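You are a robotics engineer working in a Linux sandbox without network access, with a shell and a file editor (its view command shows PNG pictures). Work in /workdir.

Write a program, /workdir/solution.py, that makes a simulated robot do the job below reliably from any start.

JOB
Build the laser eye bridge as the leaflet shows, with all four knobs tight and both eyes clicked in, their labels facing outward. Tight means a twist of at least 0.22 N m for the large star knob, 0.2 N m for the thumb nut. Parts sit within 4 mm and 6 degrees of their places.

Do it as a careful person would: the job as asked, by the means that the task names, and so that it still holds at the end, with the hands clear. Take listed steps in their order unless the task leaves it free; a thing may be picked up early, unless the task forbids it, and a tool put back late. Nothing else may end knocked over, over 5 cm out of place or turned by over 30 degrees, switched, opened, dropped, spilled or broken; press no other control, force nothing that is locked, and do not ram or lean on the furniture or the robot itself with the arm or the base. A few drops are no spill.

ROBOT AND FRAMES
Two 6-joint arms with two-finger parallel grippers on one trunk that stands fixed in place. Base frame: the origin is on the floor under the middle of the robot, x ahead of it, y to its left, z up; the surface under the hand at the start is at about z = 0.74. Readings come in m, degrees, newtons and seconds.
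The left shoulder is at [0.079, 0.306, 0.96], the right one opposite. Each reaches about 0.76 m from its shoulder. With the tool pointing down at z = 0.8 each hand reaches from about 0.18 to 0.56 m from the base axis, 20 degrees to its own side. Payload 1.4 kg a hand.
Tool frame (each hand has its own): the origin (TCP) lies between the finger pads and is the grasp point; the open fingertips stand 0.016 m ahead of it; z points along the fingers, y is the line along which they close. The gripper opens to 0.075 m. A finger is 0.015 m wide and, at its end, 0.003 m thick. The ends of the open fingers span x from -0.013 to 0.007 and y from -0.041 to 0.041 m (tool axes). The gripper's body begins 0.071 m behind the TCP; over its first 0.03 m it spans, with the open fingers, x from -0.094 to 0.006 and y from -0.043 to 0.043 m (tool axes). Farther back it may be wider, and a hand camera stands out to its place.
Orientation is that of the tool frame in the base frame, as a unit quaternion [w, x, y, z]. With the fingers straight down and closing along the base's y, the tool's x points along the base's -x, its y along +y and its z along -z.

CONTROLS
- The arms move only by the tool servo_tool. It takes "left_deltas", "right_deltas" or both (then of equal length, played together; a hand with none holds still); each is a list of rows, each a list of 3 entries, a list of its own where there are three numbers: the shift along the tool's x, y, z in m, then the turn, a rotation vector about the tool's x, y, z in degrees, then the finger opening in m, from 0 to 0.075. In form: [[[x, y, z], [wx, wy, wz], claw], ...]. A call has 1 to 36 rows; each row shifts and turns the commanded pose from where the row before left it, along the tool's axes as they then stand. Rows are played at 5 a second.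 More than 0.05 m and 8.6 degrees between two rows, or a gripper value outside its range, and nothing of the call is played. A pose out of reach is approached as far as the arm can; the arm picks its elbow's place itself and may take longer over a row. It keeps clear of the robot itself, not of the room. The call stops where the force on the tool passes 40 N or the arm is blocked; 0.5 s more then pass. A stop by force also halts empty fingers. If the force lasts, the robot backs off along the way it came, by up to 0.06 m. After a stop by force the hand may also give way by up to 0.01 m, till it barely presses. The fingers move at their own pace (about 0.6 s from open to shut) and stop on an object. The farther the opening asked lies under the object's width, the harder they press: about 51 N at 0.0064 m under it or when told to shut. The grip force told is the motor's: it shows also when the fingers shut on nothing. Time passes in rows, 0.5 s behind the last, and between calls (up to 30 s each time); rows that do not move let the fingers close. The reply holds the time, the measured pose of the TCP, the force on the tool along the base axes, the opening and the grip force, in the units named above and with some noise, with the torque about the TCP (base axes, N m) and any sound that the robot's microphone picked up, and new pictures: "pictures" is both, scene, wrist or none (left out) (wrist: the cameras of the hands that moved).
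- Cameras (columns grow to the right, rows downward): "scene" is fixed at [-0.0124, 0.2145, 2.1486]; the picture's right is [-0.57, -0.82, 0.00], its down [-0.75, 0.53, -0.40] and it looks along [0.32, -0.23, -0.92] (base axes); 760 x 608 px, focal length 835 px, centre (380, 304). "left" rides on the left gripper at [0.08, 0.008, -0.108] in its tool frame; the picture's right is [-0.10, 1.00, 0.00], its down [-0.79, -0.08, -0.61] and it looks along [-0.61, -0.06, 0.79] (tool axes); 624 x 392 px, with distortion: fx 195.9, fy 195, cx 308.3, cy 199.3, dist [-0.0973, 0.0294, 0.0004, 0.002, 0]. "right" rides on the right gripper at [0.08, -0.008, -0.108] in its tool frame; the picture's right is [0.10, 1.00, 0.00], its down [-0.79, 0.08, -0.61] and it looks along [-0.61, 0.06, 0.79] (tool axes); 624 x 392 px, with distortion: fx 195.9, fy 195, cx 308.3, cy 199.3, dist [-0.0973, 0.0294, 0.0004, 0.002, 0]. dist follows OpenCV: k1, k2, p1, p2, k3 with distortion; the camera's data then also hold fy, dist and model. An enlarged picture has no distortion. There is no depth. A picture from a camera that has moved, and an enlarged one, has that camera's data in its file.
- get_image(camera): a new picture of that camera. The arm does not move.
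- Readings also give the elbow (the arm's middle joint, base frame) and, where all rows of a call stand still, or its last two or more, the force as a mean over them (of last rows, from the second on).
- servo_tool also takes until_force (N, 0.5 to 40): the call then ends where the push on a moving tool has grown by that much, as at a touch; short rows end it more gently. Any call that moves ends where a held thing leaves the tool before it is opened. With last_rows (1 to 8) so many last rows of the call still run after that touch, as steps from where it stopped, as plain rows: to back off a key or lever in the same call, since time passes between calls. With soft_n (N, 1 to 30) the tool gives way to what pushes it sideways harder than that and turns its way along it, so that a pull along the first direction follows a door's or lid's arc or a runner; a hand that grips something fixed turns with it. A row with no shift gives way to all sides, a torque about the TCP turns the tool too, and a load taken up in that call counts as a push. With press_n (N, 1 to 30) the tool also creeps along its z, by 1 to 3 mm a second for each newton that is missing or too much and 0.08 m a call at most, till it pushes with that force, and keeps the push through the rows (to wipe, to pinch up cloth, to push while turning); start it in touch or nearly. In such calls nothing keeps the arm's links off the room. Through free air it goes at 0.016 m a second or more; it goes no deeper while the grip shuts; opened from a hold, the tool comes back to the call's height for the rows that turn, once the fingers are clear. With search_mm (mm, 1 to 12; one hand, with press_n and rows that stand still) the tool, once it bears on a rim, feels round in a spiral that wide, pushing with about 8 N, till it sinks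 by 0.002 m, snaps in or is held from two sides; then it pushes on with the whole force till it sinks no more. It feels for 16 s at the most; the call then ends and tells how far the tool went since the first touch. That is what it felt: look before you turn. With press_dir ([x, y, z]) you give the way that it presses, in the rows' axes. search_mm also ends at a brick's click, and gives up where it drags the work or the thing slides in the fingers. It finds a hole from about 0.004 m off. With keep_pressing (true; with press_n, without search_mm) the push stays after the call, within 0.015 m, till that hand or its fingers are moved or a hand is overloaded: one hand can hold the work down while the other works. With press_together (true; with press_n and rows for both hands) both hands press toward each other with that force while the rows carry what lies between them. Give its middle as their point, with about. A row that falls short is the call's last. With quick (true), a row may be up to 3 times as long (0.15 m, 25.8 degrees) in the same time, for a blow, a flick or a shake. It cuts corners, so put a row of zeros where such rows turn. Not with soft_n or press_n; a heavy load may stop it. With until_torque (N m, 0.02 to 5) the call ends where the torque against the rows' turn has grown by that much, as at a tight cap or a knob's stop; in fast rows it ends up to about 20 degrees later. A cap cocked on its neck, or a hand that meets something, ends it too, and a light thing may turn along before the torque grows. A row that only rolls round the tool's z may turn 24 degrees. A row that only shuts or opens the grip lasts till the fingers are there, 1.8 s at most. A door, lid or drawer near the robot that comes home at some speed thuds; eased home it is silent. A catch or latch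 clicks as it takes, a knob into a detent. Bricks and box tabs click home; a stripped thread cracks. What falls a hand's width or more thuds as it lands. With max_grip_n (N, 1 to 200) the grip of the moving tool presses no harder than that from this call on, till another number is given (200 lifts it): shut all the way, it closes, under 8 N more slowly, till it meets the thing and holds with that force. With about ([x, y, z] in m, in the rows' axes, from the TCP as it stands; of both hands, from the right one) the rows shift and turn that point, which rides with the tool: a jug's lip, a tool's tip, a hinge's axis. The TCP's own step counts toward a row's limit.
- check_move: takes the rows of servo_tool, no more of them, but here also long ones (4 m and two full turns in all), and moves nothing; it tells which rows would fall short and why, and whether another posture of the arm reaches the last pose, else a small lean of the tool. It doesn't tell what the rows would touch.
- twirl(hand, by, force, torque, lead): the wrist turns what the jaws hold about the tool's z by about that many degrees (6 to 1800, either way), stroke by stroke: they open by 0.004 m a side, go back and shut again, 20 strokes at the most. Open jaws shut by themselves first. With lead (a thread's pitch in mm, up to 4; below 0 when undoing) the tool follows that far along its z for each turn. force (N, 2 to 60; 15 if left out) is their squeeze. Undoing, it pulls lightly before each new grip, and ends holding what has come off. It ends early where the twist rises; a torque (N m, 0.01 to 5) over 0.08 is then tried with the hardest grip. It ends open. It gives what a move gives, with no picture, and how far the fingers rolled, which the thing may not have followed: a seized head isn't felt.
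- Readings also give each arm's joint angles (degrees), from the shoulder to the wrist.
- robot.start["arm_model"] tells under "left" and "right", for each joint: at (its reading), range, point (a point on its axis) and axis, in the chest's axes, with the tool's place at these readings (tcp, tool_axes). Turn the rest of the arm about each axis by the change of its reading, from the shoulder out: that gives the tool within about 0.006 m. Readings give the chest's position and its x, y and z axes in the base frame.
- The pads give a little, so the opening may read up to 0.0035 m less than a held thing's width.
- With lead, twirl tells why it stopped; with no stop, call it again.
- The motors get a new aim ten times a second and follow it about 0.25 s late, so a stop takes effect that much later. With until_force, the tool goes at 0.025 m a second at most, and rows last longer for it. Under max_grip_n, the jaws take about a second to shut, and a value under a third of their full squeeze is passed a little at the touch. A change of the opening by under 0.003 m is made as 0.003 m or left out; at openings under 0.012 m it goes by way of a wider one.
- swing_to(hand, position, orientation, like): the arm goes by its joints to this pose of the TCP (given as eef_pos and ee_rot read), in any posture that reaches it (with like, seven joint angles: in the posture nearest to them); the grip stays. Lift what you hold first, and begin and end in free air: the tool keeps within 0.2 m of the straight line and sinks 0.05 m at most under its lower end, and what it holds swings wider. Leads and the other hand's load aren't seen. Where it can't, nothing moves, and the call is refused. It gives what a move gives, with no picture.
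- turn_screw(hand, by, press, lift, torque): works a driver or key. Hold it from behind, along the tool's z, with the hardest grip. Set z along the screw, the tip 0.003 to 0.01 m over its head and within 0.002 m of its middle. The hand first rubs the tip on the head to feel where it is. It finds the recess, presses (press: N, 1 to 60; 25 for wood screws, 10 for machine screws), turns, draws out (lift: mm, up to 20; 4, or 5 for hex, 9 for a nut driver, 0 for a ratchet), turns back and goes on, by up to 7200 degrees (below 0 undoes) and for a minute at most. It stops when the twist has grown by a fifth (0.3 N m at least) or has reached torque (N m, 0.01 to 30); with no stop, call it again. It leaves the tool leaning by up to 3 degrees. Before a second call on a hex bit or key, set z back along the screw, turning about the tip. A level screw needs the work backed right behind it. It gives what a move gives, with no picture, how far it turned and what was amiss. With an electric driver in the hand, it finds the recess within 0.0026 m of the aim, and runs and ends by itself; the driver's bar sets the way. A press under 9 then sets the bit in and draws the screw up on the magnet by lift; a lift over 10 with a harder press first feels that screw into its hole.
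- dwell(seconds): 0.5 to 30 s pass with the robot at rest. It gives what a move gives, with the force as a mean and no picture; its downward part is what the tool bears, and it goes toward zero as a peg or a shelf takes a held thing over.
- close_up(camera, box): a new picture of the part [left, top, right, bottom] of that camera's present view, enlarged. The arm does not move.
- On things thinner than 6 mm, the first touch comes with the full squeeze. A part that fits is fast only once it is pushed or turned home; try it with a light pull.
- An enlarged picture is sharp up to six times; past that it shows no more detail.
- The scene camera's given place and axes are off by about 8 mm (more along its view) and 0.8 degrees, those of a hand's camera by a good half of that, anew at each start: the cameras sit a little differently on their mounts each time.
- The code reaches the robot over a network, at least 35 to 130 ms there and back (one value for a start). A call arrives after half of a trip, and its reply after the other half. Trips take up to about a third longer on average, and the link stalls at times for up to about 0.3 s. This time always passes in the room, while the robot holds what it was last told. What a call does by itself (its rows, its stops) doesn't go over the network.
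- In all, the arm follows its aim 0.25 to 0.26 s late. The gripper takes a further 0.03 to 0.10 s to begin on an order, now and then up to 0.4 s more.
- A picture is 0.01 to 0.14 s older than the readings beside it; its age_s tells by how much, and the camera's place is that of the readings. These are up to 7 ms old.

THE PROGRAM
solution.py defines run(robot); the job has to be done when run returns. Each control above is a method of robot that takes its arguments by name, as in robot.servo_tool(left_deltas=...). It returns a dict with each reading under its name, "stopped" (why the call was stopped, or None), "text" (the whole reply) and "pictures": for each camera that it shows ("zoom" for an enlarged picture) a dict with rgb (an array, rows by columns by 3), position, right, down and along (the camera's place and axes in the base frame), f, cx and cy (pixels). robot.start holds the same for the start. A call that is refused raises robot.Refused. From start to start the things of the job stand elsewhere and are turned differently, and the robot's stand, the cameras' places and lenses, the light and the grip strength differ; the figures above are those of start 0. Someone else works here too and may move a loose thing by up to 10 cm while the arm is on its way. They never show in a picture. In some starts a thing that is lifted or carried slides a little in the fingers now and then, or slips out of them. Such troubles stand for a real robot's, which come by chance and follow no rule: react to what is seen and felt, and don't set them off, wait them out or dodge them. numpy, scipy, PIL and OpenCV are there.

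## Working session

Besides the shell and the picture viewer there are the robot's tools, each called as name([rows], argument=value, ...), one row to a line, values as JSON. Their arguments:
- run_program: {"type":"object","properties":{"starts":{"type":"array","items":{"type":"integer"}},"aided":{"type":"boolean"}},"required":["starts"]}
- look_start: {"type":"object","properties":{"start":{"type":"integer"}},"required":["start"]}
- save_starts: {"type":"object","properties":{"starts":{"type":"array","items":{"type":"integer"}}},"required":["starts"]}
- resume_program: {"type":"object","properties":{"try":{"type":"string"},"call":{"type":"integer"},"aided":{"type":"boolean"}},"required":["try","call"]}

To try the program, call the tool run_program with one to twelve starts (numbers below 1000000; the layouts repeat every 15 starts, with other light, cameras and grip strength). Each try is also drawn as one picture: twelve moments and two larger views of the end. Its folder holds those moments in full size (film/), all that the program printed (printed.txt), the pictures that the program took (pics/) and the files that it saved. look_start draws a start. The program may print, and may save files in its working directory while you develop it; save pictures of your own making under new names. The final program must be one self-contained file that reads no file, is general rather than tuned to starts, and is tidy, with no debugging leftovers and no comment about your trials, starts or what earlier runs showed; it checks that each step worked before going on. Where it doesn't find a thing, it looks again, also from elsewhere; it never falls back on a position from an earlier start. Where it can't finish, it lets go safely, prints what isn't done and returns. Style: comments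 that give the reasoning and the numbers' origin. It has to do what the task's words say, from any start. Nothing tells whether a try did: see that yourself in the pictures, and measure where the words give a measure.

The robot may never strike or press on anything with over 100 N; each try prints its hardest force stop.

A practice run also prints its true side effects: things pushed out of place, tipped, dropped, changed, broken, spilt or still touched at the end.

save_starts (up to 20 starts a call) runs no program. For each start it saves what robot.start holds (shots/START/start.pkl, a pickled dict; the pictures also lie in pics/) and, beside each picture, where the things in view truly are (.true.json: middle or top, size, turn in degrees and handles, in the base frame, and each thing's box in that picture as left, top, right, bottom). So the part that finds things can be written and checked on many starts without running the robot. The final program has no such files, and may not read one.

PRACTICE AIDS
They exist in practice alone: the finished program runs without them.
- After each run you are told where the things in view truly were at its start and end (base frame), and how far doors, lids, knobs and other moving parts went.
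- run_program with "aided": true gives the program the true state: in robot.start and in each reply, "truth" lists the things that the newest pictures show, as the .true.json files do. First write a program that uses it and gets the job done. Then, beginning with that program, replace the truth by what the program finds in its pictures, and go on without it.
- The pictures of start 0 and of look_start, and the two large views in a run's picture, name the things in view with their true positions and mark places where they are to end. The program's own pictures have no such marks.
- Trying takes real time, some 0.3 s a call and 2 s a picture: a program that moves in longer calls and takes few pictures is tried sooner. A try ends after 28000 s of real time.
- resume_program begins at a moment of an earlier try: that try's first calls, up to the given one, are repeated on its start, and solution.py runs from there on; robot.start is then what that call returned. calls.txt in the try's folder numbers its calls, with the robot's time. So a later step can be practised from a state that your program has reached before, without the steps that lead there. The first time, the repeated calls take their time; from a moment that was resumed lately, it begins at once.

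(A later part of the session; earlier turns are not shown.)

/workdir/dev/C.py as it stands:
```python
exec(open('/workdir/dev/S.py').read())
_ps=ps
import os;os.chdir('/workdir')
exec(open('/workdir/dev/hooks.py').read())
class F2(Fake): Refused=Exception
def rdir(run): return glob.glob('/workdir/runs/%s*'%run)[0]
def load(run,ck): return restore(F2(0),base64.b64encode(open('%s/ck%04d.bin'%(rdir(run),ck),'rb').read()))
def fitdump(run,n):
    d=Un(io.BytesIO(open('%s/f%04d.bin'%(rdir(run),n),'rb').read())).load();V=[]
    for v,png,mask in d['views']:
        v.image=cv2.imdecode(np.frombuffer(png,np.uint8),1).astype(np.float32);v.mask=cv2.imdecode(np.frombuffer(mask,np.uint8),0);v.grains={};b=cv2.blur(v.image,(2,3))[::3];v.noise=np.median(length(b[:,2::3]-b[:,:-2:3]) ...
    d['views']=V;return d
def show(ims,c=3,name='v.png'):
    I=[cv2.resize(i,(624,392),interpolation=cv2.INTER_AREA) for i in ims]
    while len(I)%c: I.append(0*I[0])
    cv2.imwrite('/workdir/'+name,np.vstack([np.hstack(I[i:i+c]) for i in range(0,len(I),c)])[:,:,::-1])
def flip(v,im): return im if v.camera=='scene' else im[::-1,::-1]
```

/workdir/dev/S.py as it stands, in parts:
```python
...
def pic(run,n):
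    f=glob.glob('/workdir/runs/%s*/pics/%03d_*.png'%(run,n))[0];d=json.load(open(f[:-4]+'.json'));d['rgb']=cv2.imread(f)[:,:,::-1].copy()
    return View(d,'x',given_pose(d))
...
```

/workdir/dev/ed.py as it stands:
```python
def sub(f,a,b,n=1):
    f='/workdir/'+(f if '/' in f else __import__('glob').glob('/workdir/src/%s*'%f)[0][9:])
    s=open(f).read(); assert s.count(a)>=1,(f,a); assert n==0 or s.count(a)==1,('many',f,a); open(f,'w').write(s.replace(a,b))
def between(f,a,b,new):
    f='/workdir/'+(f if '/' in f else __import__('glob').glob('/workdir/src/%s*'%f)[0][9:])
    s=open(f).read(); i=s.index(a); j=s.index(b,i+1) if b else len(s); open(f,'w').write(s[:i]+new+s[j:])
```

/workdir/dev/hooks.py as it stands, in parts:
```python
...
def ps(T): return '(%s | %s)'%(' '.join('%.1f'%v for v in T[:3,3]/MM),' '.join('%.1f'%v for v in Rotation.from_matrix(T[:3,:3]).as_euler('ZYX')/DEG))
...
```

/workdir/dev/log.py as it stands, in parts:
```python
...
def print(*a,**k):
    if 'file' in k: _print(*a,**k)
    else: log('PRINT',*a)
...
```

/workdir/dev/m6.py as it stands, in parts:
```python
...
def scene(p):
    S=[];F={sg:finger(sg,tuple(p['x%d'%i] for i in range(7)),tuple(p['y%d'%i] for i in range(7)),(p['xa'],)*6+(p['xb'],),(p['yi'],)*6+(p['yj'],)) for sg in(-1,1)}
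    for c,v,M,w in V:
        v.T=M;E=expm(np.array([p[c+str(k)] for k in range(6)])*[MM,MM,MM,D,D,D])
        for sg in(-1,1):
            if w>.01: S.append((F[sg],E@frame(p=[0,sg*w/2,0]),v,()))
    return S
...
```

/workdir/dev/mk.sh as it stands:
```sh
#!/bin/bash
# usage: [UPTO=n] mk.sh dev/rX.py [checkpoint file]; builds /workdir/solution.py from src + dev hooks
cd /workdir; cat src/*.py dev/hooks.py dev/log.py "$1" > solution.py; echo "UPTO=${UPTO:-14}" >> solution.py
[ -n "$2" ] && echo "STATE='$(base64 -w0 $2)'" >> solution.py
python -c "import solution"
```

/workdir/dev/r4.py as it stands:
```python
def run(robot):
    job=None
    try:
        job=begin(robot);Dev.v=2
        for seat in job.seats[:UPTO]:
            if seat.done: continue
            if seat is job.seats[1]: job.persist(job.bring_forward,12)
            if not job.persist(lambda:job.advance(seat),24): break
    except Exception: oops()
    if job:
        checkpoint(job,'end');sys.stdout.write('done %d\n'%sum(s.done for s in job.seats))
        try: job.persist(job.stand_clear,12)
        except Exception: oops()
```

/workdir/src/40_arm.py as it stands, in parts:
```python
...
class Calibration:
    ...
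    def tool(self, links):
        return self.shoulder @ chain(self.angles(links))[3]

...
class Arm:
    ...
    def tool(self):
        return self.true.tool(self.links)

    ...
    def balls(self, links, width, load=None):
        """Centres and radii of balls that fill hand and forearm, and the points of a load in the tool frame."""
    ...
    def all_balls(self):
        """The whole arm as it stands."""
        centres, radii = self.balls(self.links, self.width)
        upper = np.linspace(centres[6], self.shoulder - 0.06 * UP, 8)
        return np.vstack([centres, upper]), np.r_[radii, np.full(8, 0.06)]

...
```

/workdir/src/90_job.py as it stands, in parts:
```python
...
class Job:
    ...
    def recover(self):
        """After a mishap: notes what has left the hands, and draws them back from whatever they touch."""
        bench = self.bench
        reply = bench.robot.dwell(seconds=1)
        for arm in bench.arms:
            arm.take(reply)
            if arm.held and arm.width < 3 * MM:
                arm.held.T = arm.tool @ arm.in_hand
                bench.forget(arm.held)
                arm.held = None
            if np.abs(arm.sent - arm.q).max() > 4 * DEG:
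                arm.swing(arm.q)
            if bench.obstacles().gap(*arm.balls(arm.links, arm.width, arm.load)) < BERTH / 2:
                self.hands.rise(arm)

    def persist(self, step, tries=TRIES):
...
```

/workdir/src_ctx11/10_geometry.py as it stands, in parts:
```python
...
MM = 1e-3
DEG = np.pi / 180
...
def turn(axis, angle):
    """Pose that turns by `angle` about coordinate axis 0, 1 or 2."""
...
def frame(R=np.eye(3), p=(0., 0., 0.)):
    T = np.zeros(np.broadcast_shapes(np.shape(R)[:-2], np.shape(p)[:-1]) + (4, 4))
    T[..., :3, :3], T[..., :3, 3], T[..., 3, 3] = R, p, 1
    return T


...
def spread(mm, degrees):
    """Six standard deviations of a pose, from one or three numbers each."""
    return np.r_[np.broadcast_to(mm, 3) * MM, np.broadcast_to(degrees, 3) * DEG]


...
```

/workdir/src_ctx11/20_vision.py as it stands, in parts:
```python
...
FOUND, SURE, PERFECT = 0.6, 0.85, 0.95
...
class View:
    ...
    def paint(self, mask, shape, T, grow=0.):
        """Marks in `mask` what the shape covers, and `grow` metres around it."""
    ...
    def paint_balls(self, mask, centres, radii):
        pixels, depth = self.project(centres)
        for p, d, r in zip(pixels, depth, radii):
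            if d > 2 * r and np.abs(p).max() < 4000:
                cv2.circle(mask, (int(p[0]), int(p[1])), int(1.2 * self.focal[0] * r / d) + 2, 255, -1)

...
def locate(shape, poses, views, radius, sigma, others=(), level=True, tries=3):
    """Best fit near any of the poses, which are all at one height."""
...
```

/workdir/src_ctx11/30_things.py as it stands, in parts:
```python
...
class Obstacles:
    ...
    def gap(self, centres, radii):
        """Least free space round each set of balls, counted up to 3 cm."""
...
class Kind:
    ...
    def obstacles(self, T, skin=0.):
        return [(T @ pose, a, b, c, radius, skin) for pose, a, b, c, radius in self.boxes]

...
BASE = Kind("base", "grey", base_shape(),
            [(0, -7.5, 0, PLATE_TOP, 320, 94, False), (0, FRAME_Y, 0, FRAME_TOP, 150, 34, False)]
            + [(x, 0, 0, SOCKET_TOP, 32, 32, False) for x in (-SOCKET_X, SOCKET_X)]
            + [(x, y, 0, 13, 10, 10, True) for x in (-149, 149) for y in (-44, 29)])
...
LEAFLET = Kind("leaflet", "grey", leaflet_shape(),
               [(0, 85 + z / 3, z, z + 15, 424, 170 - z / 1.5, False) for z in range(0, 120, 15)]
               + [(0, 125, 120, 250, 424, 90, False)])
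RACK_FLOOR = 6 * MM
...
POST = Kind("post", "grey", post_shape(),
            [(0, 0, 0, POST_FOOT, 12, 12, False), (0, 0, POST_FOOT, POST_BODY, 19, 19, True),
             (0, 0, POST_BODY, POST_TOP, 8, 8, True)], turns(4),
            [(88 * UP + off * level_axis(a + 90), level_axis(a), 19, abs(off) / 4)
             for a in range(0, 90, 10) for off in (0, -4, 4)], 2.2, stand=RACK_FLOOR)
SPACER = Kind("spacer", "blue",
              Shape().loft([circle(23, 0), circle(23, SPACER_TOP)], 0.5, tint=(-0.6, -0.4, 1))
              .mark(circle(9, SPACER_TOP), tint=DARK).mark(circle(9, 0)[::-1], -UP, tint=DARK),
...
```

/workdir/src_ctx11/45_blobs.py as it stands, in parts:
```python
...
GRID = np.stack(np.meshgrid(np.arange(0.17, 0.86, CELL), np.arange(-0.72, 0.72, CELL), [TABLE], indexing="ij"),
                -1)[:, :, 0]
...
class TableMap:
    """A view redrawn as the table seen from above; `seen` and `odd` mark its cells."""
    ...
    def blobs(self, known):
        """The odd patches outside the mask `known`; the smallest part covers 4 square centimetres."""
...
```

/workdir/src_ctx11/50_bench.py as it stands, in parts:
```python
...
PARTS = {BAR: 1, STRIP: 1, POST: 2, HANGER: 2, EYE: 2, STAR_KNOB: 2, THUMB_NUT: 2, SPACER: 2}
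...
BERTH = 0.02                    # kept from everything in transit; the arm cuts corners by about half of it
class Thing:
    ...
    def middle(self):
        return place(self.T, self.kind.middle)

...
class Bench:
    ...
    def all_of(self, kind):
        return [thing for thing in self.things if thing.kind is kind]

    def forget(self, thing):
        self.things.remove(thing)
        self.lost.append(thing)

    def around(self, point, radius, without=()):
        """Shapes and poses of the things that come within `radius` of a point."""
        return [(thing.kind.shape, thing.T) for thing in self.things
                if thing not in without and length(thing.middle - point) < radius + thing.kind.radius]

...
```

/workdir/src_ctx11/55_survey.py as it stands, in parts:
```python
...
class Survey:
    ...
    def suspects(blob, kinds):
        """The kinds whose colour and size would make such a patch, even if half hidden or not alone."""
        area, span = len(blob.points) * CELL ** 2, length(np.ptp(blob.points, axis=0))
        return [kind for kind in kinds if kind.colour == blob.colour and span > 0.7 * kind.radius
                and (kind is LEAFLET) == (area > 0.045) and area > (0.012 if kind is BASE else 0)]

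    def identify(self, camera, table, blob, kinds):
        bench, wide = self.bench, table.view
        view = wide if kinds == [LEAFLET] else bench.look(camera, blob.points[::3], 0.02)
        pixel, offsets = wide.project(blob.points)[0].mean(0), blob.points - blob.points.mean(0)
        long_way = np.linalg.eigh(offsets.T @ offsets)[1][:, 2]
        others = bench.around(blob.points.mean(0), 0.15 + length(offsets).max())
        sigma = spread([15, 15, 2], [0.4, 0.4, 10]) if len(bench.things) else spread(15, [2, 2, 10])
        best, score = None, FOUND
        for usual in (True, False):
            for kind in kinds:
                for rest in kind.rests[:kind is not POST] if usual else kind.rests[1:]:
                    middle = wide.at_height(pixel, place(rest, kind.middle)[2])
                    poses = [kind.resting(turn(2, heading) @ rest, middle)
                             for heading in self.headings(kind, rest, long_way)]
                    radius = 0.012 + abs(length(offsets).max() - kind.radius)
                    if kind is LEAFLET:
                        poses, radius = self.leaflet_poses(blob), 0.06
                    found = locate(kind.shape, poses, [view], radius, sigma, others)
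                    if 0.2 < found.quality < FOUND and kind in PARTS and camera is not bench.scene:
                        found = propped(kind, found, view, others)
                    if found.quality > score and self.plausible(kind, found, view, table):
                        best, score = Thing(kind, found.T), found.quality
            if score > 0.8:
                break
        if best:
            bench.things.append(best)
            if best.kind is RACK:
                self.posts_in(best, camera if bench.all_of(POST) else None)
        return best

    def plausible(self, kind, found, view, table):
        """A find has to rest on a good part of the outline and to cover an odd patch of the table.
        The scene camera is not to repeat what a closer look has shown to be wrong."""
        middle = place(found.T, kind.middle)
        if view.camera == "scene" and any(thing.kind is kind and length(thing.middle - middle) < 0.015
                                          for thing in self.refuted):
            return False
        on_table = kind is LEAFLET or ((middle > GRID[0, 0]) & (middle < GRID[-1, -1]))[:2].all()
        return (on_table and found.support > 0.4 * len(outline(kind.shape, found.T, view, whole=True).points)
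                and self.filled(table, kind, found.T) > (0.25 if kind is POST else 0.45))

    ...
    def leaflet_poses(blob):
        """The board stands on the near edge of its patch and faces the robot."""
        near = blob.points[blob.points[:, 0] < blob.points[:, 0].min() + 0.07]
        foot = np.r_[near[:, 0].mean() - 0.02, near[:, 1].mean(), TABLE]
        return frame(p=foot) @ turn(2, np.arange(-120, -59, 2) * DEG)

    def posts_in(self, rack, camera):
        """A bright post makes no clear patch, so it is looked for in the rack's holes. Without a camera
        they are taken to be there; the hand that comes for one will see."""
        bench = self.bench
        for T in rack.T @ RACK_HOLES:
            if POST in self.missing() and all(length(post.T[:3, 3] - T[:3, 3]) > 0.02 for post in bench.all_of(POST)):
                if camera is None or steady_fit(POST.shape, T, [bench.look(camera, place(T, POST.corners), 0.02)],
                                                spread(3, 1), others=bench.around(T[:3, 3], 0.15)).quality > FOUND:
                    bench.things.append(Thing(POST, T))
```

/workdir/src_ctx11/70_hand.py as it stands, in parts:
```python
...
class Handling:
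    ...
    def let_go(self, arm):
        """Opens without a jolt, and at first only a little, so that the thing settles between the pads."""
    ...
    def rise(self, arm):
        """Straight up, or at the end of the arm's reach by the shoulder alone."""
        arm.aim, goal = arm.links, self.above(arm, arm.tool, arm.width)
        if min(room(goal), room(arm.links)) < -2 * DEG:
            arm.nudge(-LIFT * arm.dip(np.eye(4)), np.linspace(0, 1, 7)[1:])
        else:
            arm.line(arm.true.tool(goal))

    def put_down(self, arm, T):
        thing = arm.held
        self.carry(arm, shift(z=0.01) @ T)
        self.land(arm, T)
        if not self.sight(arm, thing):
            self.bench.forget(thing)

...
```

```bash
cd /workdir && cat > /tmp/e.py <<'EOF'
exec(open('/workdir/dev/ed.py').read())
sub('55',"        best, score = None, FOUND\n","        best, score = None, FOUND - 0.25 * (kinds == [LEAFLET])         # a rough fit will do to keep clear of it\n")
between('55','        """The board stands on the near edge','    def posts_in','''        """The board stands on the near edge of its patch, apart from what touches it there, and faces the robot."""
        near = blob.points[blob.points[:, 0] < np.percentile(blob.points[:, 0], 40)]
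        return frame(p=np.median(near, 0) - 0.025 * X) @ turn(2, np.arange(-120, -59, 2) * DEG)

''')
sub('30',"             for a in range(0, 90, 10) for off in (0, -4, 4)], 2.2, stand=RACK_FLOOR)\n","             for a in range(0, 90, 10) for off in (0, -4, 4)], 2.2, stand=RACK_FLOOR)\nPOST.rests[1:] = POST.steady_rests\n")
EOF
python /tmp/e.py; cat > dev/t41.py <<'EOF'
exec(open('/workdir/dev/C.py').read())
print([T[2,:3].round(2) for T in POST.rests])
for d in sorted(glob.glob('/workdir/runs/037*')+glob.glob('/workdir/runs/035*')+glob.glob('/workdir/runs/038*')):
    run=os.path.basename(d)
    ck=int(sorted(glob.glob(rdir(run)+'/ck*.bin'))[0][-8:-4]);j=load(run,ck);b=j.bench
    old=b.all_of(LEAFLET)
    b.things=b.all_of(BASE)
    N=sorted(int(os.path.basename(f).split('_')[0]) for f in glob.glob(rdir(run)+'/pics/*_scene.png'))
    if len(N)<3: continue
    v=pic(run,N[2]);v.T=b.scene.camera_pose;v.camera='scene'
    for arm in b.arms:
        arm.q=arm.home;c,r=arm.all_balls();v.paint_balls(v.mask,c,r+.01)
    table=TableMap(v,v.mask);known=np.zeros_like(v.mask)
    for t in b.things: v.paint(known,t.kind.shape,t.T,4*MM if t.kind in PARTS else 7*MM)
    for blob in table.blobs(known):
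        if j.survey.suspects(blob,[LEAFLET]):
            f=locate(LEAFLET.shape,j.survey.leaflet_poses(blob),[v],.06,spread([15,15,2],[.4,.4,10]),b.around(blob.points.mean(0),.4))
            print(run,'%.2f'%f.quality,ps(f.T),j.survey.plausible(LEAFLET,f,v,table),old and ps(old[0].T))
EOF
python dev/t41.py
```

```text
[array([0., 0., 1.]), array([ 0.97,  0.26, -0.  ]), array([-0.97,  0.26,  0.  ]), array([0.71, 0.71, 0.  ])]
035_start38 0.16 (361.9 -617.5 740.0 | -113.8 -0.0 -0.0) False (720.2 16.5 739.2 | -91.7 -0.1 0.2)
035_start38 0.80 (720.3 16.5 739.2 | -91.7 -0.1 0.2) True (720.2 16.5 739.2 | -91.7 -0.1 0.2)
035_start39 0.66 (740.8 81.9 740.4 | -86.0 0.0 -0.1) True (740.8 81.8 740.4 | -86.0 0.0 -0.0)
035_start40 0.27 (410.7 -637.3 740.0 | -90.6 -0.0 0.0) False (688.9 123.7 739.7 | -94.1 -0.1 0.2)
035_start40 0.62 (688.9 123.8 739.7 | -94.1 -0.1 0.1) True (688.9 123.7 739.7 | -94.1 -0.1 0.2)
035_start41 0.75 (746.1 -96.1 739.8 | -90.4 -0.1 0.2) True (746.1 -96.1 739.8 | -90.4 -0.1 0.2)
035_start42 0.41 (346.2 -581.1 739.9 | -90.4 -0.0 0.0) False []
035_start42 0.60 (701.7 270.8 740.5 | -80.7 -0.0 -0.1) True []
035_start43 0.85 (683.5 -115.1 738.5 | -94.4 -0.1 0.3) True (683.5 -115.0 738.5 | -94.4 -0.1 0.3)
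035_start44 0.04 (422.1 682.9 740.0 | -98.2 0.0 -0.0) False (736.9 -84.6 739.3 | -90.7 -0.0 0.1)
035_start44 0.79 (736.9 -84.5 739.3 | -90.7 -0.0 0.1) True (736.9 -84.6 739.3 | -90.7 -0.0 0.1)
035_start45 0.80 (734.8 -4.4 740.1 | -93.4 -0.0 -0.0) True (734.9 -4.4 740.1 | -93.4 -0.0 -0.0)
035_start46 0.80 (687.9 -31.2 739.5 | -84.2 -0.0 0.2) True (687.9 -31.2 739.5 | -84.2 -0.0 0.2)
035_start49 0.83 (746.2 3.8 738.9 | -90.7 0.1 0.2) True (746.2 3.7 739.0 | -90.7 0.1 0.2)
037_start50 0.18 (424.9 -606.8 740.0 | -90.9 -0.0 -0.0) False (730.5 84.0 739.2 | -87.7 0.0 0.2)
037_start50 0.79 (730.5 84.0 739.2 | -87.7 0.0 0.2) True (730.5 84.0 739.2 | -87.7 0.0 0.2)
037_start51 0.81 (748.9 -58.7 740.0 | -87.4 0.1 0.0) True (748.9 -58.7 740.0 | -87.4 0.1 0.0)
037_start52 0.84 (726.7 9.2 738.4 | -83.7 0.1 0.3) True (726.7 9.2 738.4 | -83.7 0.1 0.3)
037_start54 0.49 (743.2 88.2 739.7 | -83.8 -0.1 0.0) True []
037_start55 0.29 (367.8 -647.2 740.0 | -90.1 0.0 0.0) False (688.0 121.1 739.4 | -93.9 -0.0 -0.1)
037_start55 0.74 (685.6 119.9 740.0 | -93.7 0.1 -0.0) True (688.0 121.1 739.4 | -93.9 -0.0 -0.1)
037_start57 0.09 (146.0 -632.4 740.0 | -89.3 0.0 0.0) False []
037_start57 0.67 (703.3 266.5 739.1 | -81.6 0.1 0.3) True []
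037_start59 0.75 (735.8 -88.6 739.2 | -90.9 0.0 0.3) True (735.8 -88.7 739.2 | -90.9 0.0 0.3)
037_start62 0.79 (740.5 87.1 739.9 | -86.6 0.1 0.1) True (740.5 87.1 739.9 | -86.6 0.1 0.1)
037_start63 0.37 (374.4 -655.8 740.0 | -90.7 -0.0 0.0) False (708.2 77.5 739.7 | -85.5 -0.1 0.1)
037_start63 0.82 (708.2 77.5 739.7 | -85.5 -0.1 0.1) True (708.2 77.5 739.7 | -85.5 -0.1 0.1)
037_start64 0.86 (753.7 14.2 738.9 | -90.0 0.0 0.2) True (753.6 14.2 739.0 | -90.0 0.0 0.2)
038_start52 0.82 (727.0 7.9 738.4 | -83.6 0.1 0.4) True (727.0 7.9 738.4 | -83.6 0.1 0.4)
038_start54 0.46 (745.6 89.4 739.7 | -84.7 -0.0 0.0) True []
038_start57 0.15 (148.4 -606.4 740.0 | -89.8 -0.0 -0.0) False []
038_start57 0.67 (703.5 269.7 739.1 | -81.3 0.1 0.3) True []
```

```bash
cd /workdir && cat > /tmp/e.py <<'EOF'
exec(open('/workdir/dev/ed.py').read())
sub('55',"self.leaflet_poses(blob), 0.06","self.leaflet_poses(blob), 0.14")
sub('55',"""        on_table = kind is LEAFLET or ((middle > GRID[0, 0]) & (middle < GRID[-1, -1]))[:2].all()
""","""        foot = found.T[:3, 3] if kind is LEAFLET else middle
        on_table = ((foot > GRID[0, 0]) & (foot < GRID[-1, -1]))[:2].all()
        if kind is LEAFLET and foot[0] < self.bench.all_of(BASE)[0].middle[0]:          # it stands behind the work
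            return False
""")
sub('dev/t41.py',"[v],.06,","[v],.14,")
sub('dev/t41.py',"            print(run,","            if j.survey.plausible(LEAFLET,f,v,table): print(run,")
EOF
python /tmp/e.py; time python dev/t41.py
```

```text
[array([0., 0., 1.]), array([ 0.97,  0.26, -0.  ]), array([-0.97,  0.26,  0.  ]), array([0.71, 0.71, 0.  ])]
035_start38 0.80 (720.3 16.5 739.2 | -91.7 -0.1 0.2) True (720.2 16.5 739.2 | -91.7 -0.1 0.2)
035_start39 0.66 (740.8 81.9 740.4 | -86.0 0.0 -0.1) True (740.8 81.8 740.4 | -86.0 0.0 -0.0)
035_start40 0.62 (688.9 123.8 739.7 | -94.1 -0.1 0.1) True (688.9 123.7 739.7 | -94.1 -0.1 0.2)
035_start41 0.75 (746.1 -96.1 739.8 | -90.4 -0.1 0.2) True (746.1 -96.1 739.8 | -90.4 -0.1 0.2)
035_start42 0.80 (718.8 166.3 740.6 | -80.7 -0.0 -0.1) True []
035_start43 0.85 (683.5 -115.1 738.5 | -94.4 -0.1 0.3) True (683.5 -115.0 738.5 | -94.4 -0.1 0.3)
035_start44 0.79 (736.9 -84.5 739.3 | -90.7 -0.0 0.1) True (736.9 -84.6 739.3 | -90.7 -0.0 0.1)
035_start45 0.80 (734.8 -4.4 740.1 | -93.4 -0.0 -0.0) True (734.9 -4.4 740.1 | -93.4 -0.0 -0.0)
035_start46 0.80 (687.9 -31.2 739.5 | -84.2 -0.0 0.2) True (687.9 -31.2 739.5 | -84.2 -0.0 0.2)
035_start49 0.83 (746.2 3.8 738.9 | -90.7 0.1 0.2) True (746.2 3.7 739.0 | -90.7 0.1 0.2)
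037_start50 0.79 (730.5 84.0 739.2 | -87.7 0.0 0.2) True (730.5 84.0 739.2 | -87.7 0.0 0.2)
037_start51 0.81 (748.9 -58.7 740.0 | -87.4 0.1 0.0) True (748.9 -58.7 740.0 | -87.4 0.1 0.0)
037_start52 0.84 (726.7 9.2 738.4 | -83.7 0.1 0.3) True (726.7 9.2 738.4 | -83.7 0.1 0.3)
037_start54 0.49 (743.2 88.2 739.7 | -83.8 -0.1 0.0) True []
037_start55 0.74 (685.6 119.9 740.0 | -93.7 0.1 -0.0) True (688.0 121.1 739.4 | -93.9 -0.0 -0.1)
037_start57 0.76 (719.0 162.0 738.7 | -81.5 -0.1 0.4) True []
037_start59 0.75 (735.8 -88.6 739.2 | -90.9 0.0 0.3) True (735.8 -88.7 739.2 | -90.9 0.0 0.3)
037_start62 0.79 (740.5 87.1 739.9 | -86.6 0.1 0.1) True (740.5 87.1 739.9 | -86.6 0.1 0.1)
037_start63 0.82 (708.2 77.5 739.7 | -85.5 -0.1 0.1) True (708.2 77.5 739.7 | -85.5 -0.1 0.1)
037_start64 0.86 (753.7 14.2 738.9 | -90.0 0.0 0.2) True (753.6 14.2 739.0 | -90.0 0.0 0.2)
038_start52 0.82 (727.0 7.9 738.4 | -83.6 0.1 0.4) True (727.0 7.9 738.4 | -83.6 0.1 0.4)
038_start54 0.46 (745.6 89.4 739.7 | -84.7 -0.0 0.0) True []
038_start57 0.77 (719.8 165.3 738.6 | -81.2 -0.1 0.4) True []
real	0m14.136s
user	0m13.830s
sys	0m0.426s
```

```bash
cd /workdir && cat > /tmp/e.py <<'EOF'
exec(open('/workdir/dev/ed.py').read())
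sub('90','''            if bench.obstacles().gap(*arm.balls(arm.links, arm.width, arm.load)) < BERTH / 2:
                self.hands.rise(arm)
''','''            if bench.obstacles().gap(*arm.balls(arm.links, arm.width, arm.load)) < BERTH / 2:
                self.hands.withdraw(arm)
''')
sub('90','''                arm.held.T = arm.tool @ arm.in_hand
                bench.forget(arm.held)
                arm.held = None
''','''                self.hands.lose(arm)
''')
sub('70','''    def put_down(self, arm, T):''','''    def lose(self, arm):
        arm.held.T = arm.tool @ arm.in_hand
        self.bench.forget(arm.held)
        arm.held = None

    def withdraw(self, arm):
        """Rises; a held thing that has caught somewhere is left there."""
        start = arm.tool
        try:
            self.rise(arm)
        except Mishap:
            if arm.held and arm.tool[2, 3] < start[2, 3] + 0.01:
                self.lose(arm)
                self.let_go(arm)
            raise

    def put_down(self, arm, T):''')
EOF
python /tmp/e.py; dev/mk.sh dev/r4.py
```

```text
(no output)
```

run_program(starts=[50,51,53,55,56,58,59,60,61,62,63,64])

```text
start 50: the program ran to its end; ended at 2335 s after 1291 calls; force stops 0; side effects: none; picture: runs/039_start50/film.png
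truly, at the start (base frame, m): cross bar middle [0.619, -0.218, 0.754], turned -67.0 degrees; bridge post middle [0.63, 0.42, 0.823], turned -90.0 degrees; height spacer middle [0.574, 0.131, 0.749], turned -69.0 degrees; sensor hanger middle [0.583, -0.406, 0.769], turned -148.0 degrees; bridge post middle [0.63, 0.36, 0.823], turned -90.0 degrees; height spacer middle [0.276, 0.366, 0.749], turned 129.0 degrees; sensor hanger middle [0.262, 0.053, 0.769], turned 70.0 degrees; reflector strip middle [0.436, -0.24, 0.748], turned 176.0 degrees; large star knob middle [0.583, 0.275, 0.753], turned 101.0 degrees; thumb nut middle [0.624, 0.223, 0.753], turned 16.0 degrees; laser eye middle [0.342, -0.061, 0.748], turned 79.0 degrees; large star knob middle [0.418, 0.556, 0.753], turned -55.0 degrees; thumb nut middle [0.555, 0.34, 0.753], turned -128.0 degrees; laser eye middle [0.395, -0.173, 0.748], turned -107.0 degrees
truly, at the end (base frame, m): cross bar middle [0.505, 0.1, 0.893], turned -90.0 degrees; bridge post middle [0.505, 0.225, 0.827], turned -91.0 degrees; height spacer middle [0.504, -0.025, 0.87], turned -99.0 degrees; sensor hanger middle [0.493, 0.056, 0.87], turned -90.0 degrees; bridge post middle [0.505, -0.025, 0.827], turned 179.0 degrees; height spacer middle [0.504, 0.225, 0.87], turned -16.0 degrees; sensor hanger middle [0.493, 0.145, 0.87], turned -90.0 degrees; reflector strip middle [0.483, 0.1, 0.756], turned 90.0 degrees; large star knob middle [0.505, -0.025, 0.908], turned 103.0 degrees; thumb nut middle [0.505, 0.145, 0.912], turned 13.0 degrees; laser eye middle [0.481, 0.056, 0.87], turned -90.0 degrees; large star knob middle [0.505, 0.225, 0.908], turned -110.0 degrees; thumb nut middle [0.504, 0.055, 0.912], turned -173.0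 degrees; laser eye middle [0.482, 0.145, 0.87], turned -90.0 degrees
done 14

start 51: the program ran to its end; ended at 2684 s after 1520 calls; force stops 0; side effects: none; picture: runs/039_start51/film.png
truly, at the start (base frame, m): cross bar middle [0.619, -0.233, 0.754], turned -87.0 degrees; bridge post middle [0.63, 0.27, 0.823], turned -90.0 degrees; height spacer middle [0.408, -0.043, 0.749], turned 44.0 degrees; sensor hanger middle [0.756, -0.32, 0.769], turned -125.0 degrees; bridge post middle [0.63, 0.21, 0.823], turned -90.0 degrees; height spacer middle [0.672, 0.084, 0.749], turned 17.0 degrees; sensor hanger middle [0.362, -0.464, 0.769], turned -42.0 degrees; reflector strip middle [0.675, -0.447, 0.748], turned -81.0 degrees; large star knob middle [0.436, 0.423, 0.753], turned 68.0 degrees; thumb nut middle [0.283, 0.147, 0.753], turned 177.0 degrees; laser eye middle [0.47, -0.495, 0.748], turned 70.0 degrees; large star knob middle [0.597, 0.076, 0.753], turned 16.0 degrees; thumb nut middle [0.551, 0.28, 0.753], turned -154.0 degrees; laser eye middle [0.545, -0.31, 0.748], turned -12.0 degrees
truly, at the end (base frame, m): cross bar middle [0.505, -0.051, 0.893], turned -90.0 degrees; bridge post middle [0.505, -0.175, 0.827], turned -91.0 degrees; height spacer middle [0.505, -0.174, 0.87], turned 25.0 degrees; sensor hanger middle [0.493, -0.006, 0.87], turned -90.0 degrees; bridge post middle [0.505, 0.075, 0.827], turned -91.0 degrees; height spacer middle [0.504, 0.074, 0.87], turned -1.0 degrees; sensor hanger middle [0.493, -0.097, 0.87], turned -90.0 degrees; reflector strip middle [0.483, -0.05, 0.756], turned 90.0 degrees; large star knob middle [0.505, -0.175, 0.908], turned -77.0 degrees; thumb nut middle [0.505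, -0.096, 0.912], turned 115.0 degrees; laser eye middle [0.482, -0.097, 0.87], turned -90.0 degrees; large star knob middle [0.505, 0.075, 0.908], turned 45.0 degrees; thumb nut middle [0.505, -0.006, 0.912], turned 173.0 degrees; laser eye middle [0.482, -0.006, 0.87], turned -90.0 degrees
done 14

start 53: the program ran to its end; ended at 2430 s after 1323 calls; force stops 1, the hardest at 41 N; side effects: none; picture: runs/039_start53/film.png
truly, at the start (base frame, m): cross bar middle [0.345, 0.086, 0.754], turned -84.0 degrees; bridge post middle [0.63, 0.42, 0.823], turned -90.0 degrees; height spacer middle [0.564, 0.223, 0.749], turned 147.0 degrees; sensor hanger middle [0.489, -0.425, 0.769], turned -51.0 degrees; bridge post middle [0.63, 0.36, 0.823], turned -90.0 degrees; height spacer middle [0.679, 0.275, 0.749], turned 72.0 degrees; sensor hanger middle [0.455, -0.103, 0.769], turned -22.0 degrees; reflector strip middle [0.443, -0.286, 0.748], turned 69.0 degrees; large star knob middle [0.426, 0.11, 0.753], turned -17.0 degrees; thumb nut middle [0.525, 0.43, 0.753], turned -111.0 degrees; laser eye middle [0.762, -0.323, 0.748], turned -75.0 degrees; large star knob middle [0.579, 0.173, 0.753], turned 83.0 degrees; thumb nut middle [0.741, 0.272, 0.753], turned 42.0 degrees; laser eye middle [0.556, -0.092, 0.748], turned -113.0 degrees
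truly, at the end (base frame, m): cross bar middle [0.505, 0.099, 0.893], turned -90.0 degrees; bridge post middle [0.505, 0.225, 0.827], turned -91.0 degrees; height spacer middle [0.505, 0.225, 0.87], turned 157.0 degrees; sensor hanger middle [0.493, 0.145, 0.87], turned -90.0 degrees; bridge post middle [0.505, -0.025, 0.827], turned 180.0 degrees; height spacer middle [0.505, -0.024, 0.87], turned 41.0 degrees; sensor hanger middle [0.494, 0.055, 0.87], turned -90.0 degrees; reflector strip middle [0.483, 0.1, 0.756], turned 90.0 degrees; large star knob middle [0.505, -0.025, 0.908], turned -3.0 degrees; thumb nut middle [0.505, 0.054, 0.912], turned 173.0 degrees; laser eye middle [0.482, 0.145, 0.87], turned -90.0 degrees; large star knob middle [0.505, 0.225, 0.908], turned 130.0 degrees; thumb nut middle [0.505, 0.144, 0.912], turned -6.0 degrees; laser eye middle [0.482, 0.055, 0.87], turned -90.0 degrees
done 14

start 55: the program ran to its end; ended at 2438 s after 1408 calls; force stops 0; side effects: none; picture: runs/039_start55/film.png
truly, at the start (base frame, m): cross bar middle [0.698, -0.297, 0.754], turned -106.0 degrees; bridge post middle [0.63, 0.42, 0.823], turned -90.0 degrees; height spacer middle [0.545, 0.503, 0.749], turned -38.0 degrees; sensor hanger middle [0.416, 0.013, 0.769], turned 172.0 degrees; bridge post middle [0.63, 0.36, 0.823], turned -90.0 degrees; height spacer middle [0.597, 0.114, 0.749], turned 66.0 degrees; sensor hanger middle [0.477, -0.179, 0.769], turned -65.0 degrees; reflector strip middle [0.559, -0.338, 0.748], turned 56.0 degrees; large star knob middle [0.474, 0.361, 0.753], turned -66.0 degrees; thumb nut middle [0.357, 0.172, 0.753], turned -75.0 degrees; laser eye middle [0.38, -0.106,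 0.748], turned -136.0 degrees; large star knob middle [0.66, 0.498, 0.753], turned 24.0 degrees; thumb nut middle [0.595, 0.215, 0.753], turned -179.0 degrees; laser eye middle [0.227, -0.124, 0.748], turned -179.0 degrees
truly, at the end (base frame, m): cross bar middle [0.505, 0.1, 0.893], turned -90.0 degrees; bridge post middle [0.505, 0.225, 0.827], turned -91.0 degrees; height spacer middle [0.505, -0.025, 0.87], turned -99.0 degrees; sensor hanger middle [0.493, 0.144, 0.87], turned -90.0 degrees; bridge post middle [0.505, -0.025, 0.827], turned 179.0 degrees; height spacer middle [0.505, 0.225, 0.87], turned 66.0 degrees; sensor hanger middle [0.493, 0.055, 0.87], turned -90.0 degrees; reflector strip middle [0.483, 0.1, 0.756], turned 90.0 degrees; large star knob middle [0.505, -0.025, 0.908], turned -74.0 degrees; thumb nut middle [0.505, 0.055, 0.912], turned -1.0 degrees; laser eye middle [0.482, 0.144, 0.87], turned -90.0 degrees; large star knob middle [0.505, 0.225, 0.908], turned 1.0 degrees; thumb nut middle [0.505, 0.145, 0.912], turned 178.0 degrees; laser eye middle [0.482, 0.055, 0.87], turned -90.0 degrees
done 14

start 56: the program ran to its end; ended at 2745 s after 1533 calls; force stops 0; side effects: none; picture: runs/039_start56/film.png
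truly, at the start (base frame, m): cross bar middle [0.662, -0.182, 0.754], turned -81.0 degrees; bridge post middle [0.63, 0.27, 0.823], turned -90.0 degrees; height spacer middle [0.562, 0.029, 0.749], turned 51.0 degrees; sensor hanger middle [0.571, -0.185, 0.769], turned 23.0 degrees; bridge post middle [0.63, 0.21, 0.823], turned -90.0 degrees; height spacer middle [0.418, 0.07, 0.749], turned -70.0 degrees; sensor hanger middle [0.517, -0.393, 0.769], turned 111.0 degrees; reflector strip middle [0.406, -0.328, 0.748], turned -33.0 degrees; large star knob middle [0.598, 0.103, 0.753], turned -12.0 degrees; thumb nut middle [0.459, 0.302, 0.753], turned 159.0 degrees; laser eye middle [0.406, -0.083, 0.748], turned -105.0 degrees; large star knob middle [0.66, 0.107, 0.753], turned 33.0 degrees; thumb nut middle [0.351, 0.088, 0.753], turned -41.0 degrees; laser eye middle [0.54, -0.278, 0.748], turned 123.0 degrees
truly, at the end (base frame, m): cross bar middle [0.504, -0.051, 0.893], turned -90.0 degrees; bridge post middle [0.505, -0.175, 0.827], turned -91.0 degrees; sensor hanger middle [0.493, -0.005, 0.87], turned -90.0 degrees; bridge post middle [0.505, 0.075, 0.827], turned -91.0 degrees; height spacer middle [0.504, -0.175, 0.87], turned -83.0 degrees; sensor hanger middle [0.493, -0.096, 0.87], turned -90.0 degrees; reflector strip middle [0.482, -0.05, 0.756], turned 90.0 degrees; large star knob middle [0.505, -0.175, 0.908], turned 168.0 degrees; thumb nut middle [0.504, -0.006, 0.912], turned 172.0 degrees; laser eye middle [0.481, -0.096, 0.87], turned -90.0 degrees; large star knob middle [0.505, 0.075, 0.908], turned 4.0 degrees; thumb nut middle [0.504, -0.096, 0.912], turned -65.0 degrees; laser eye middle [0.481, -0.005, 0.87], turned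 -90.0 degrees
done 14

start 58: the program ran to its end; ended at 2429 s after 1334 calls; force stops 0; side effects: none; picture: runs/039_start58/film.png
truly, at the start (base frame, m): cross bar middle [0.634, -0.228, 0.754], turned -89.0 degrees; bridge post middle [0.63, 0.32, 0.823], turned -90.0 degrees; height spacer middle [0.601, 0.162, 0.749], turned -167.0 degrees; sensor hanger middle [0.497, -0.222, 0.769], turned 19.0 degrees; bridge post middle [0.63, 0.26, 0.823], turned -90.0 degrees; height spacer middle [0.433, 0.337, 0.749], turned -29.0 degrees; sensor hanger middle [0.261, -0.061, 0.769], turned 78.0 degrees; reflector strip middle [0.625, -0.472, 0.748], turned -82.0 degrees; large star knob middle [0.395, 0.028, 0.753], turned -26.0 degrees; thumb nut middle [0.512, 0.171, 0.753], turned -177.0 degrees; laser eye middle [0.536, -0.344, 0.748], turned 106.0 degrees; large star knob middle [0.597, 0.036, 0.753], turned 136.0 degrees; thumb nut middle [0.36, 0.122, 0.753], turned 29.0 degrees; laser eye middle [0.346, -0.286, 0.748], turned -85.0 degrees
truly, at the end (base frame, m): cross bar middle [0.505, 0.0, 0.893], turned -90.0 degrees; bridge post middle [0.505, -0.125, 0.827], turned -91.0 degrees; height spacer middle [0.506, -0.126, 0.87], turned -171.0 degrees; sensor hanger middle [0.494, -0.046, 0.87], turned -90.0 degrees; bridge post middle [0.505, 0.125, 0.827], turned -91.0 degrees; height spacer middle [0.504, 0.124, 0.87], turned -107.0 degrees; sensor hanger middle [0.494, 0.045, 0.87], turned -90.0 degrees; reflector strip middle [0.483, 0.0, 0.756], turned 90.0 degrees; large star knob middle [0.505, -0.125, 0.908], turned -75.0 degrees; thumb nut middle [0.505, 0.045, 0.912], turned -125.0 degrees; laser eye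 middle [0.482, 0.045, 0.87], turned -90.0 degrees; large star knob middle [0.505, 0.125, 0.908], turned 168.0 degrees; thumb nut middle [0.506, -0.045, 0.912], turned 2.0 degrees; laser eye middle [0.483, -0.046, 0.87], turned -90.0 degrees
done 14

start 59: the program ran to its end; ended at 2563 s after 1361 calls; force stops 0; side effects: none; picture: runs/039_start59/film.png
truly, at the start (base frame, m): cross bar middle [0.66, -0.146, 0.754], turned 75.0 degrees; bridge post middle [0.63, 0.22, 0.823], turned -90.0 degrees; height spacer middle [0.379, -0.112, 0.749], turned 121.0 degrees; sensor hanger middle [0.411, -0.263, 0.769], turned -25.0 degrees; bridge post middle [0.63, 0.16, 0.823], turned -90.0 degrees; height spacer middle [0.586, 0.073, 0.749], turned 58.0 degrees; sensor hanger middle [0.396, -0.353, 0.769], turned -38.0 degrees; reflector strip middle [0.709, -0.538, 0.748], turned -50.0 degrees; large star knob middle [0.355, 0.193, 0.753], turned -133.0 degrees; thumb nut middle [0.563, -0.03, 0.753], turned -134.0 degrees; laser eye middle [0.371, -0.174, 0.748], turned -95.0 degrees; large star knob middle [0.285, -0.041, 0.753], turned 89.0 degrees; thumb nut middle [0.561, 0.27, 0.753], turned 133.0 degrees; laser eye middle [0.455, -0.554, 0.748], turned 95.0 degrees
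truly, at the end (base frame, m): cross bar middle [0.505, -0.101, 0.893], turned 90.0 degrees; bridge post middle [0.505, 0.025, 0.827], turned -91.0 degrees; height spacer middle [0.505, -0.226, 0.87], turned 52.0 degrees; sensor hanger middle [0.494, -0.145, 0.87], turned -90.0 degrees; bridge post middle [0.505, -0.225, 0.827], turned -91.0 degrees; height spacer middle [0.505, 0.024, 0.87], turned 56.0 degrees; sensor hanger middle [0.494, -0.055, 0.87], turned -90.0 degrees; reflector strip middle [0.483, -0.1, 0.756], turned 90.0 degrees; large star knob middle [0.505, 0.025, 0.908], turned -72.0 degrees; thumb nut middle [0.505, -0.146, 0.912], turned -140.0 degrees; laser eye middle [0.482, -0.145, 0.87], turned -90.0 degrees; large star knob middle [0.505, -0.225, 0.908], turned -24.0 degrees; thumb nut middle [0.505, -0.056, 0.912], turned 115.0 degrees; laser eye middle [0.482, -0.055, 0.87], turned -89.0 degrees
done 14

start 60: the program ran to its end; ended at 2343 s after 1292 calls; force stops 0; side effects: none; picture: runs/039_start60/film.png
truly, at the start (base frame, m): cross bar middle [0.665, -0.28, 0.754], turned -100.0 degrees; bridge post middle [0.63, 0.22, 0.823], turned -90.0 degrees; height spacer middle [0.45, 0.337, 0.749], turned -55.0 degrees; sensor hanger middle [0.31, -0.345, 0.769], turned -74.0 degrees; bridge post middle [0.63, 0.16, 0.823], turned -90.0 degrees; height spacer middle [0.31, 0.256, 0.749], turned -21.0 degrees; sensor hanger middle [0.319, -0.466, 0.769], turned -38.0 degrees; reflector strip middle [0.45, -0.437, 0.748], turned -104.0 degrees; large star knob middle [0.672, 0.023, 0.753], turned 63.0 degrees; thumb nut middle [0.553, 0.244, 0.753], turned -95.0 degrees; laser eye middle [0.558,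 -0.557, 0.748], turned -10.0 degrees; large star knob middle [0.461, 0.251, 0.753], turned 108.0 degrees; thumb nut middle [0.309, 0.096, 0.753], turned -121.0 degrees; laser eye middle [0.414, -0.272, 0.748], turned -101.0 degrees
truly, at the end (base frame, m): cross bar middle [0.505, -0.1, 0.893], turned -90.0 degrees; bridge post middle [0.505, -0.225, 0.827], turned -91.0 degrees; height spacer middle [0.505, 0.025, 0.87], turned -144.0 degrees; sensor hanger middle [0.494, -0.055, 0.87], turned -90.0 degrees; bridge post middle [0.505, 0.025, 0.827], turned -91.0 degrees; height spacer middle [0.506, -0.226, 0.87], turned -70.0 degrees; sensor hanger middle [0.494, -0.146, 0.87], turned -90.0 degrees; reflector strip middle [0.482, -0.1, 0.756], turned -90.0 degrees; large star knob middle [0.505, 0.025, 0.908], turned 34.0 degrees; thumb nut middle [0.505, -0.055, 0.912], turned -123.0 degrees; laser eye middle [0.482, -0.055, 0.87], turned -90.0 degrees; large star knob middle [0.505, -0.225, 0.908], turned 60.0 degrees; thumb nut middle [0.506, -0.145, 0.912], turned 160.0 degrees; laser eye middle [0.483, -0.146, 0.87], turned -89.0 degrees
done 14

start 61: the program ran to its end; ended at 2363 s after 1321 calls; force stops 0; side effects: none; picture: runs/039_start61/film.png
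truly, at the start (base frame, m): cross bar middle [0.523, -0.354, 0.754], turned -1.0 degrees; bridge post middle [0.63, 0.32, 0.823], turned -90.0 degrees; height spacer middle [0.587, 0.391, 0.749], turned -44.0 degrees; sensor hanger middle [0.442, -0.227, 0.769], turned -179.0 degrees; bridge post middle [0.63, 0.26, 0.823], turned -90.0 degrees; height spacer middle [0.734, 0.27, 0.749], turned 52.0 degrees; sensor hanger middle [0.353, -0.022, 0.769], turned 118.0 degrees; reflector strip middle [0.713, -0.452, 0.748], turned -174.0 degrees; large star knob middle [0.425, -0.02, 0.753], turned -99.0 degrees; thumb nut middle [0.434, 0.263, 0.753], turned -108.0 degrees; laser eye middle [0.36, -0.243, 0.748], turned 156.0 degrees; large star knob middle [0.349, 0.432, 0.753], turned -78.0 degrees; thumb nut middle [0.581, 0.16, 0.753], turned -92.0 degrees; laser eye middle [0.598, -0.122, 0.748], turned 33.0 degrees
truly, at the end (base frame, m): cross bar middle [0.505, 0.001, 0.893], turned 90.0 degrees; bridge post middle [0.505, -0.125, 0.827], turned -91.0 degrees; height spacer middle [0.506, -0.126, 0.87], turned -92.0 degrees; sensor hanger middle [0.494, 0.045, 0.87], turned -90.0 degrees; bridge post middle [0.505, 0.125, 0.827], turned -91.0 degrees; height spacer middle [0.505, 0.125, 0.87], turned 9.0 degrees; sensor hanger middle [0.494, -0.044, 0.87], turned -90.0 degrees; reflector strip middle [0.483, 0.0, 0.756], turned -90.0 degrees; large star knob middle [0.505, -0.125, 0.908], turned -71.0 degrees; thumb nut middle [0.505, 0.046, 0.912], turned 178.0 degrees; laser eye middle [0.483, -0.044, 0.87], turned -90.0 degrees; large star knob middle [0.505, 0.125, 0.908], turned -60.0 degrees; thumb nut middle [0.506, -0.044, 0.912], turned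 -80.0 degrees; laser eye middle [0.482, 0.045, 0.87], turned -90.0 degrees
done 14

start 62: the program ran to its end; ended at 2251 s after 1257 calls; force stops 0; side effects: none; picture: runs/039_start62/film.png
truly, at the start (base frame, m): cross bar middle [0.675, -0.198, 0.754], turned 86.0 degrees; bridge post middle [0.63, 0.32, 0.823], turned -90.0 degrees; height spacer middle [0.357, 0.082, 0.749], turned -174.0 degrees; sensor hanger middle [0.536, -0.247, 0.769], turned -32.0 degrees; bridge post middle [0.63, 0.26, 0.823], turned -90.0 degrees; height spacer middle [0.604, 0.416, 0.749], turned 30.0 degrees; sensor hanger middle [0.564, -0.13, 0.769], turned 123.0 degrees; reflector strip middle [0.389, -0.473, 0.748], turned 136.0 degrees; large star knob middle [0.486, 0.276, 0.753], turned -149.0 degrees; thumb nut middle [0.432, 0.082, 0.753], turned 0.0 degrees; laser eye middle [0.237, -0.171, 0.748], turned 25.0 degrees; large star knob middle [0.535, 0.358, 0.753], turned -169.0 degrees; thumb nut middle [0.562, 0.231, 0.753], turned 74.0 degrees; laser eye middle [0.356, -0.147, 0.748], turned 157.0 degrees
truly, at the end (base frame, m): cross bar middle [0.504, -0.001, 0.893], turned 90.0 degrees; bridge post middle [0.505, -0.125, 0.827], turned -91.0 degrees; height spacer middle [0.505, -0.125, 0.87], turned 151.0 degrees; sensor hanger middle [0.493, -0.046, 0.87], turned -90.0 degrees; bridge post middle [0.505, 0.125, 0.827], turned -91.0 degrees; height spacer middle [0.505, 0.125, 0.87], turned 10.0 degrees; sensor hanger middle [0.493, 0.045, 0.87], turned -90.0 degrees; reflector strip middle [0.483, 0.0, 0.756], turned -90.0 degrees; large star knob middle [0.505, 0.125, 0.908], turned 178.0 degrees; thumb nut middle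 [0.504, 0.044, 0.912], turned 2.0 degrees; laser eye middle [0.482, -0.046, 0.87], turned -90.0 degrees; large star knob middle [0.505, -0.125, 0.908], turned 127.0 degrees; thumb nut middle [0.505, -0.046, 0.912], turned 53.0 degrees; laser eye middle [0.481, 0.045, 0.87], turned -90.0 degrees
done 14

start 63: the program ran to its end; ended at 2433 s after 1358 calls; force stops 0; side effects: none; picture: runs/039_start63/film.png
truly, at the start (base frame, m): cross bar middle [0.628, -0.046, 0.754], turned 86.0 degrees; bridge post middle [0.63, 0.37, 0.823], turned -90.0 degrees; height spacer middle [0.396, 0.048, 0.749], turned 169.0 degrees; sensor hanger middle [0.735, -0.189, 0.769], turned 142.0 degrees; bridge post middle [0.63, 0.31, 0.823], turned -90.0 degrees; height spacer middle [0.531, 0.45, 0.749], turned -49.0 degrees; sensor hanger middle [0.421, -0.384, 0.769], turned 2.0 degrees; reflector strip middle [0.52, -0.203, 0.748], turned 162.0 degrees; large star knob middle [0.438, 0.19, 0.753], turned 134.0 degrees; thumb nut middle [0.373, 0.35, 0.753], turned -90.0 degrees; laser eye middle [0.622, -0.456, 0.748], turned -18.0 degrees; large star knob middle [0.607, 0.185, 0.753], turned 132.0 degrees; thumb nut middle [0.372, 0.395, 0.753], turned 167.0 degrees; laser eye middle [0.516, -0.415, 0.748], turned 144.0 degrees
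truly, at the end (base frame, m): cross bar middle [0.505, 0.049, 0.893], turned 90.0 degrees; bridge post middle [0.505, 0.175, 0.827], turned -91.0 degrees; height spacer middle [0.505, -0.075, 0.87], turned 142.0 degrees; sensor hanger middle [0.493, 0.095, 0.87], turned -90.0 degrees; bridge post middle [0.505, -0.075, 0.827], turned 179.0 degrees; height spacer middle [0.505, 0.175, 0.87], turned -93.0 degrees; sensor hanger middle [0.494, 0.005, 0.87], turned -90.0 degrees; reflector strip middle [0.482, 0.05, 0.756], turned -90.0 degrees; large star knob middle [0.505, -0.075, 0.908], turned 97.0 degrees; thumb nut middle [0.505, 0.004, 0.912], turned -68.0 degrees; laser eye middle [0.482, 0.095, 0.87], turned -90.0 degrees; large star knob middle [0.505, 0.175, 0.908], turned 127.0 degrees; thumb nut middle [0.505, 0.094, 0.912], turned -177.0 degrees; laser eye middle [0.482, 0.005, 0.87], turned -90.0 degrees
done 14

start 64: the program ran to its end; ended at 2310 s after 1239 calls; force stops 0; side effects: none; picture: runs/039_start64/film.png
truly, at the start (base frame, m): cross bar middle [0.616, -0.102, 0.754], turned 83.0 degrees; bridge post middle [0.63, 0.32, 0.823], turned -90.0 degrees; height spacer middle [0.563, 0.277, 0.749], turned 45.0 degrees; sensor hanger middle [0.419, -0.14, 0.769], turned -75.0 degrees; bridge post middle [0.63, 0.26, 0.823], turned -90.0 degrees; height spacer middle [0.564, 0.164, 0.749], turned 34.0 degrees; sensor hanger middle [0.432, -0.324, 0.769], turned -168.0 degrees; reflector strip middle [0.328, -0.421, 0.748], turned -14.0 degrees; large star knob middle [0.339, 0.06, 0.753], turned -18.0 degrees; thumb nut middle [0.471, 0.47, 0.753], turned -156.0 degrees; laser eye middle [0.582, -0.392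, 0.748], turned -98.0 degrees; large star knob middle [0.567, 0.081, 0.753], turned 12.0 degrees; thumb nut middle [0.398, 0.384, 0.753], turned 160.0 degrees; laser eye middle [0.704, -0.262, 0.748], turned 173.0 degrees
truly, at the end (base frame, m): cross bar middle [0.506, 0.0, 0.893], turned 90.0 degrees; bridge post middle [0.505, -0.125, 0.827], turned -91.0 degrees; height spacer middle [0.505, -0.126, 0.87], turned -4.0 degrees; sensor hanger middle [0.494, 0.044, 0.87], turned -90.0 degrees; bridge post middle [0.505, 0.125, 0.827], turned -90.0 degrees; height spacer middle [0.505, 0.125, 0.87], turned 3.0 degrees; sensor hanger middle [0.494, -0.045, 0.87], turned -90.0 degrees; reflector strip middle [0.483, 0.0, 0.756], turned 90.0 degrees; large star knob middle [0.505, -0.125, 0.908], turned -71.0 degrees; thumb nut middle [0.506, -0.045, 0.912], turned 173.0 degrees; laser eye middle [0.483, -0.045, 0.87], turned -90.0 degrees; large star knob middle [0.505, 0.125, 0.908], turned 2.0 degrees; thumb nut middle [0.506, 0.045, 0.912], turned 174.0 degrees; laser eye middle [0.483, 0.044, 0.87], turned -90.0 degrees
solution.py:2729: UserWarning: Gimbal lock detected. Setting third angle to zero since it is not possible to uniquely determine all angles.
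  h=lambda *a,**k:g(f,*a,**k)
done 14
```

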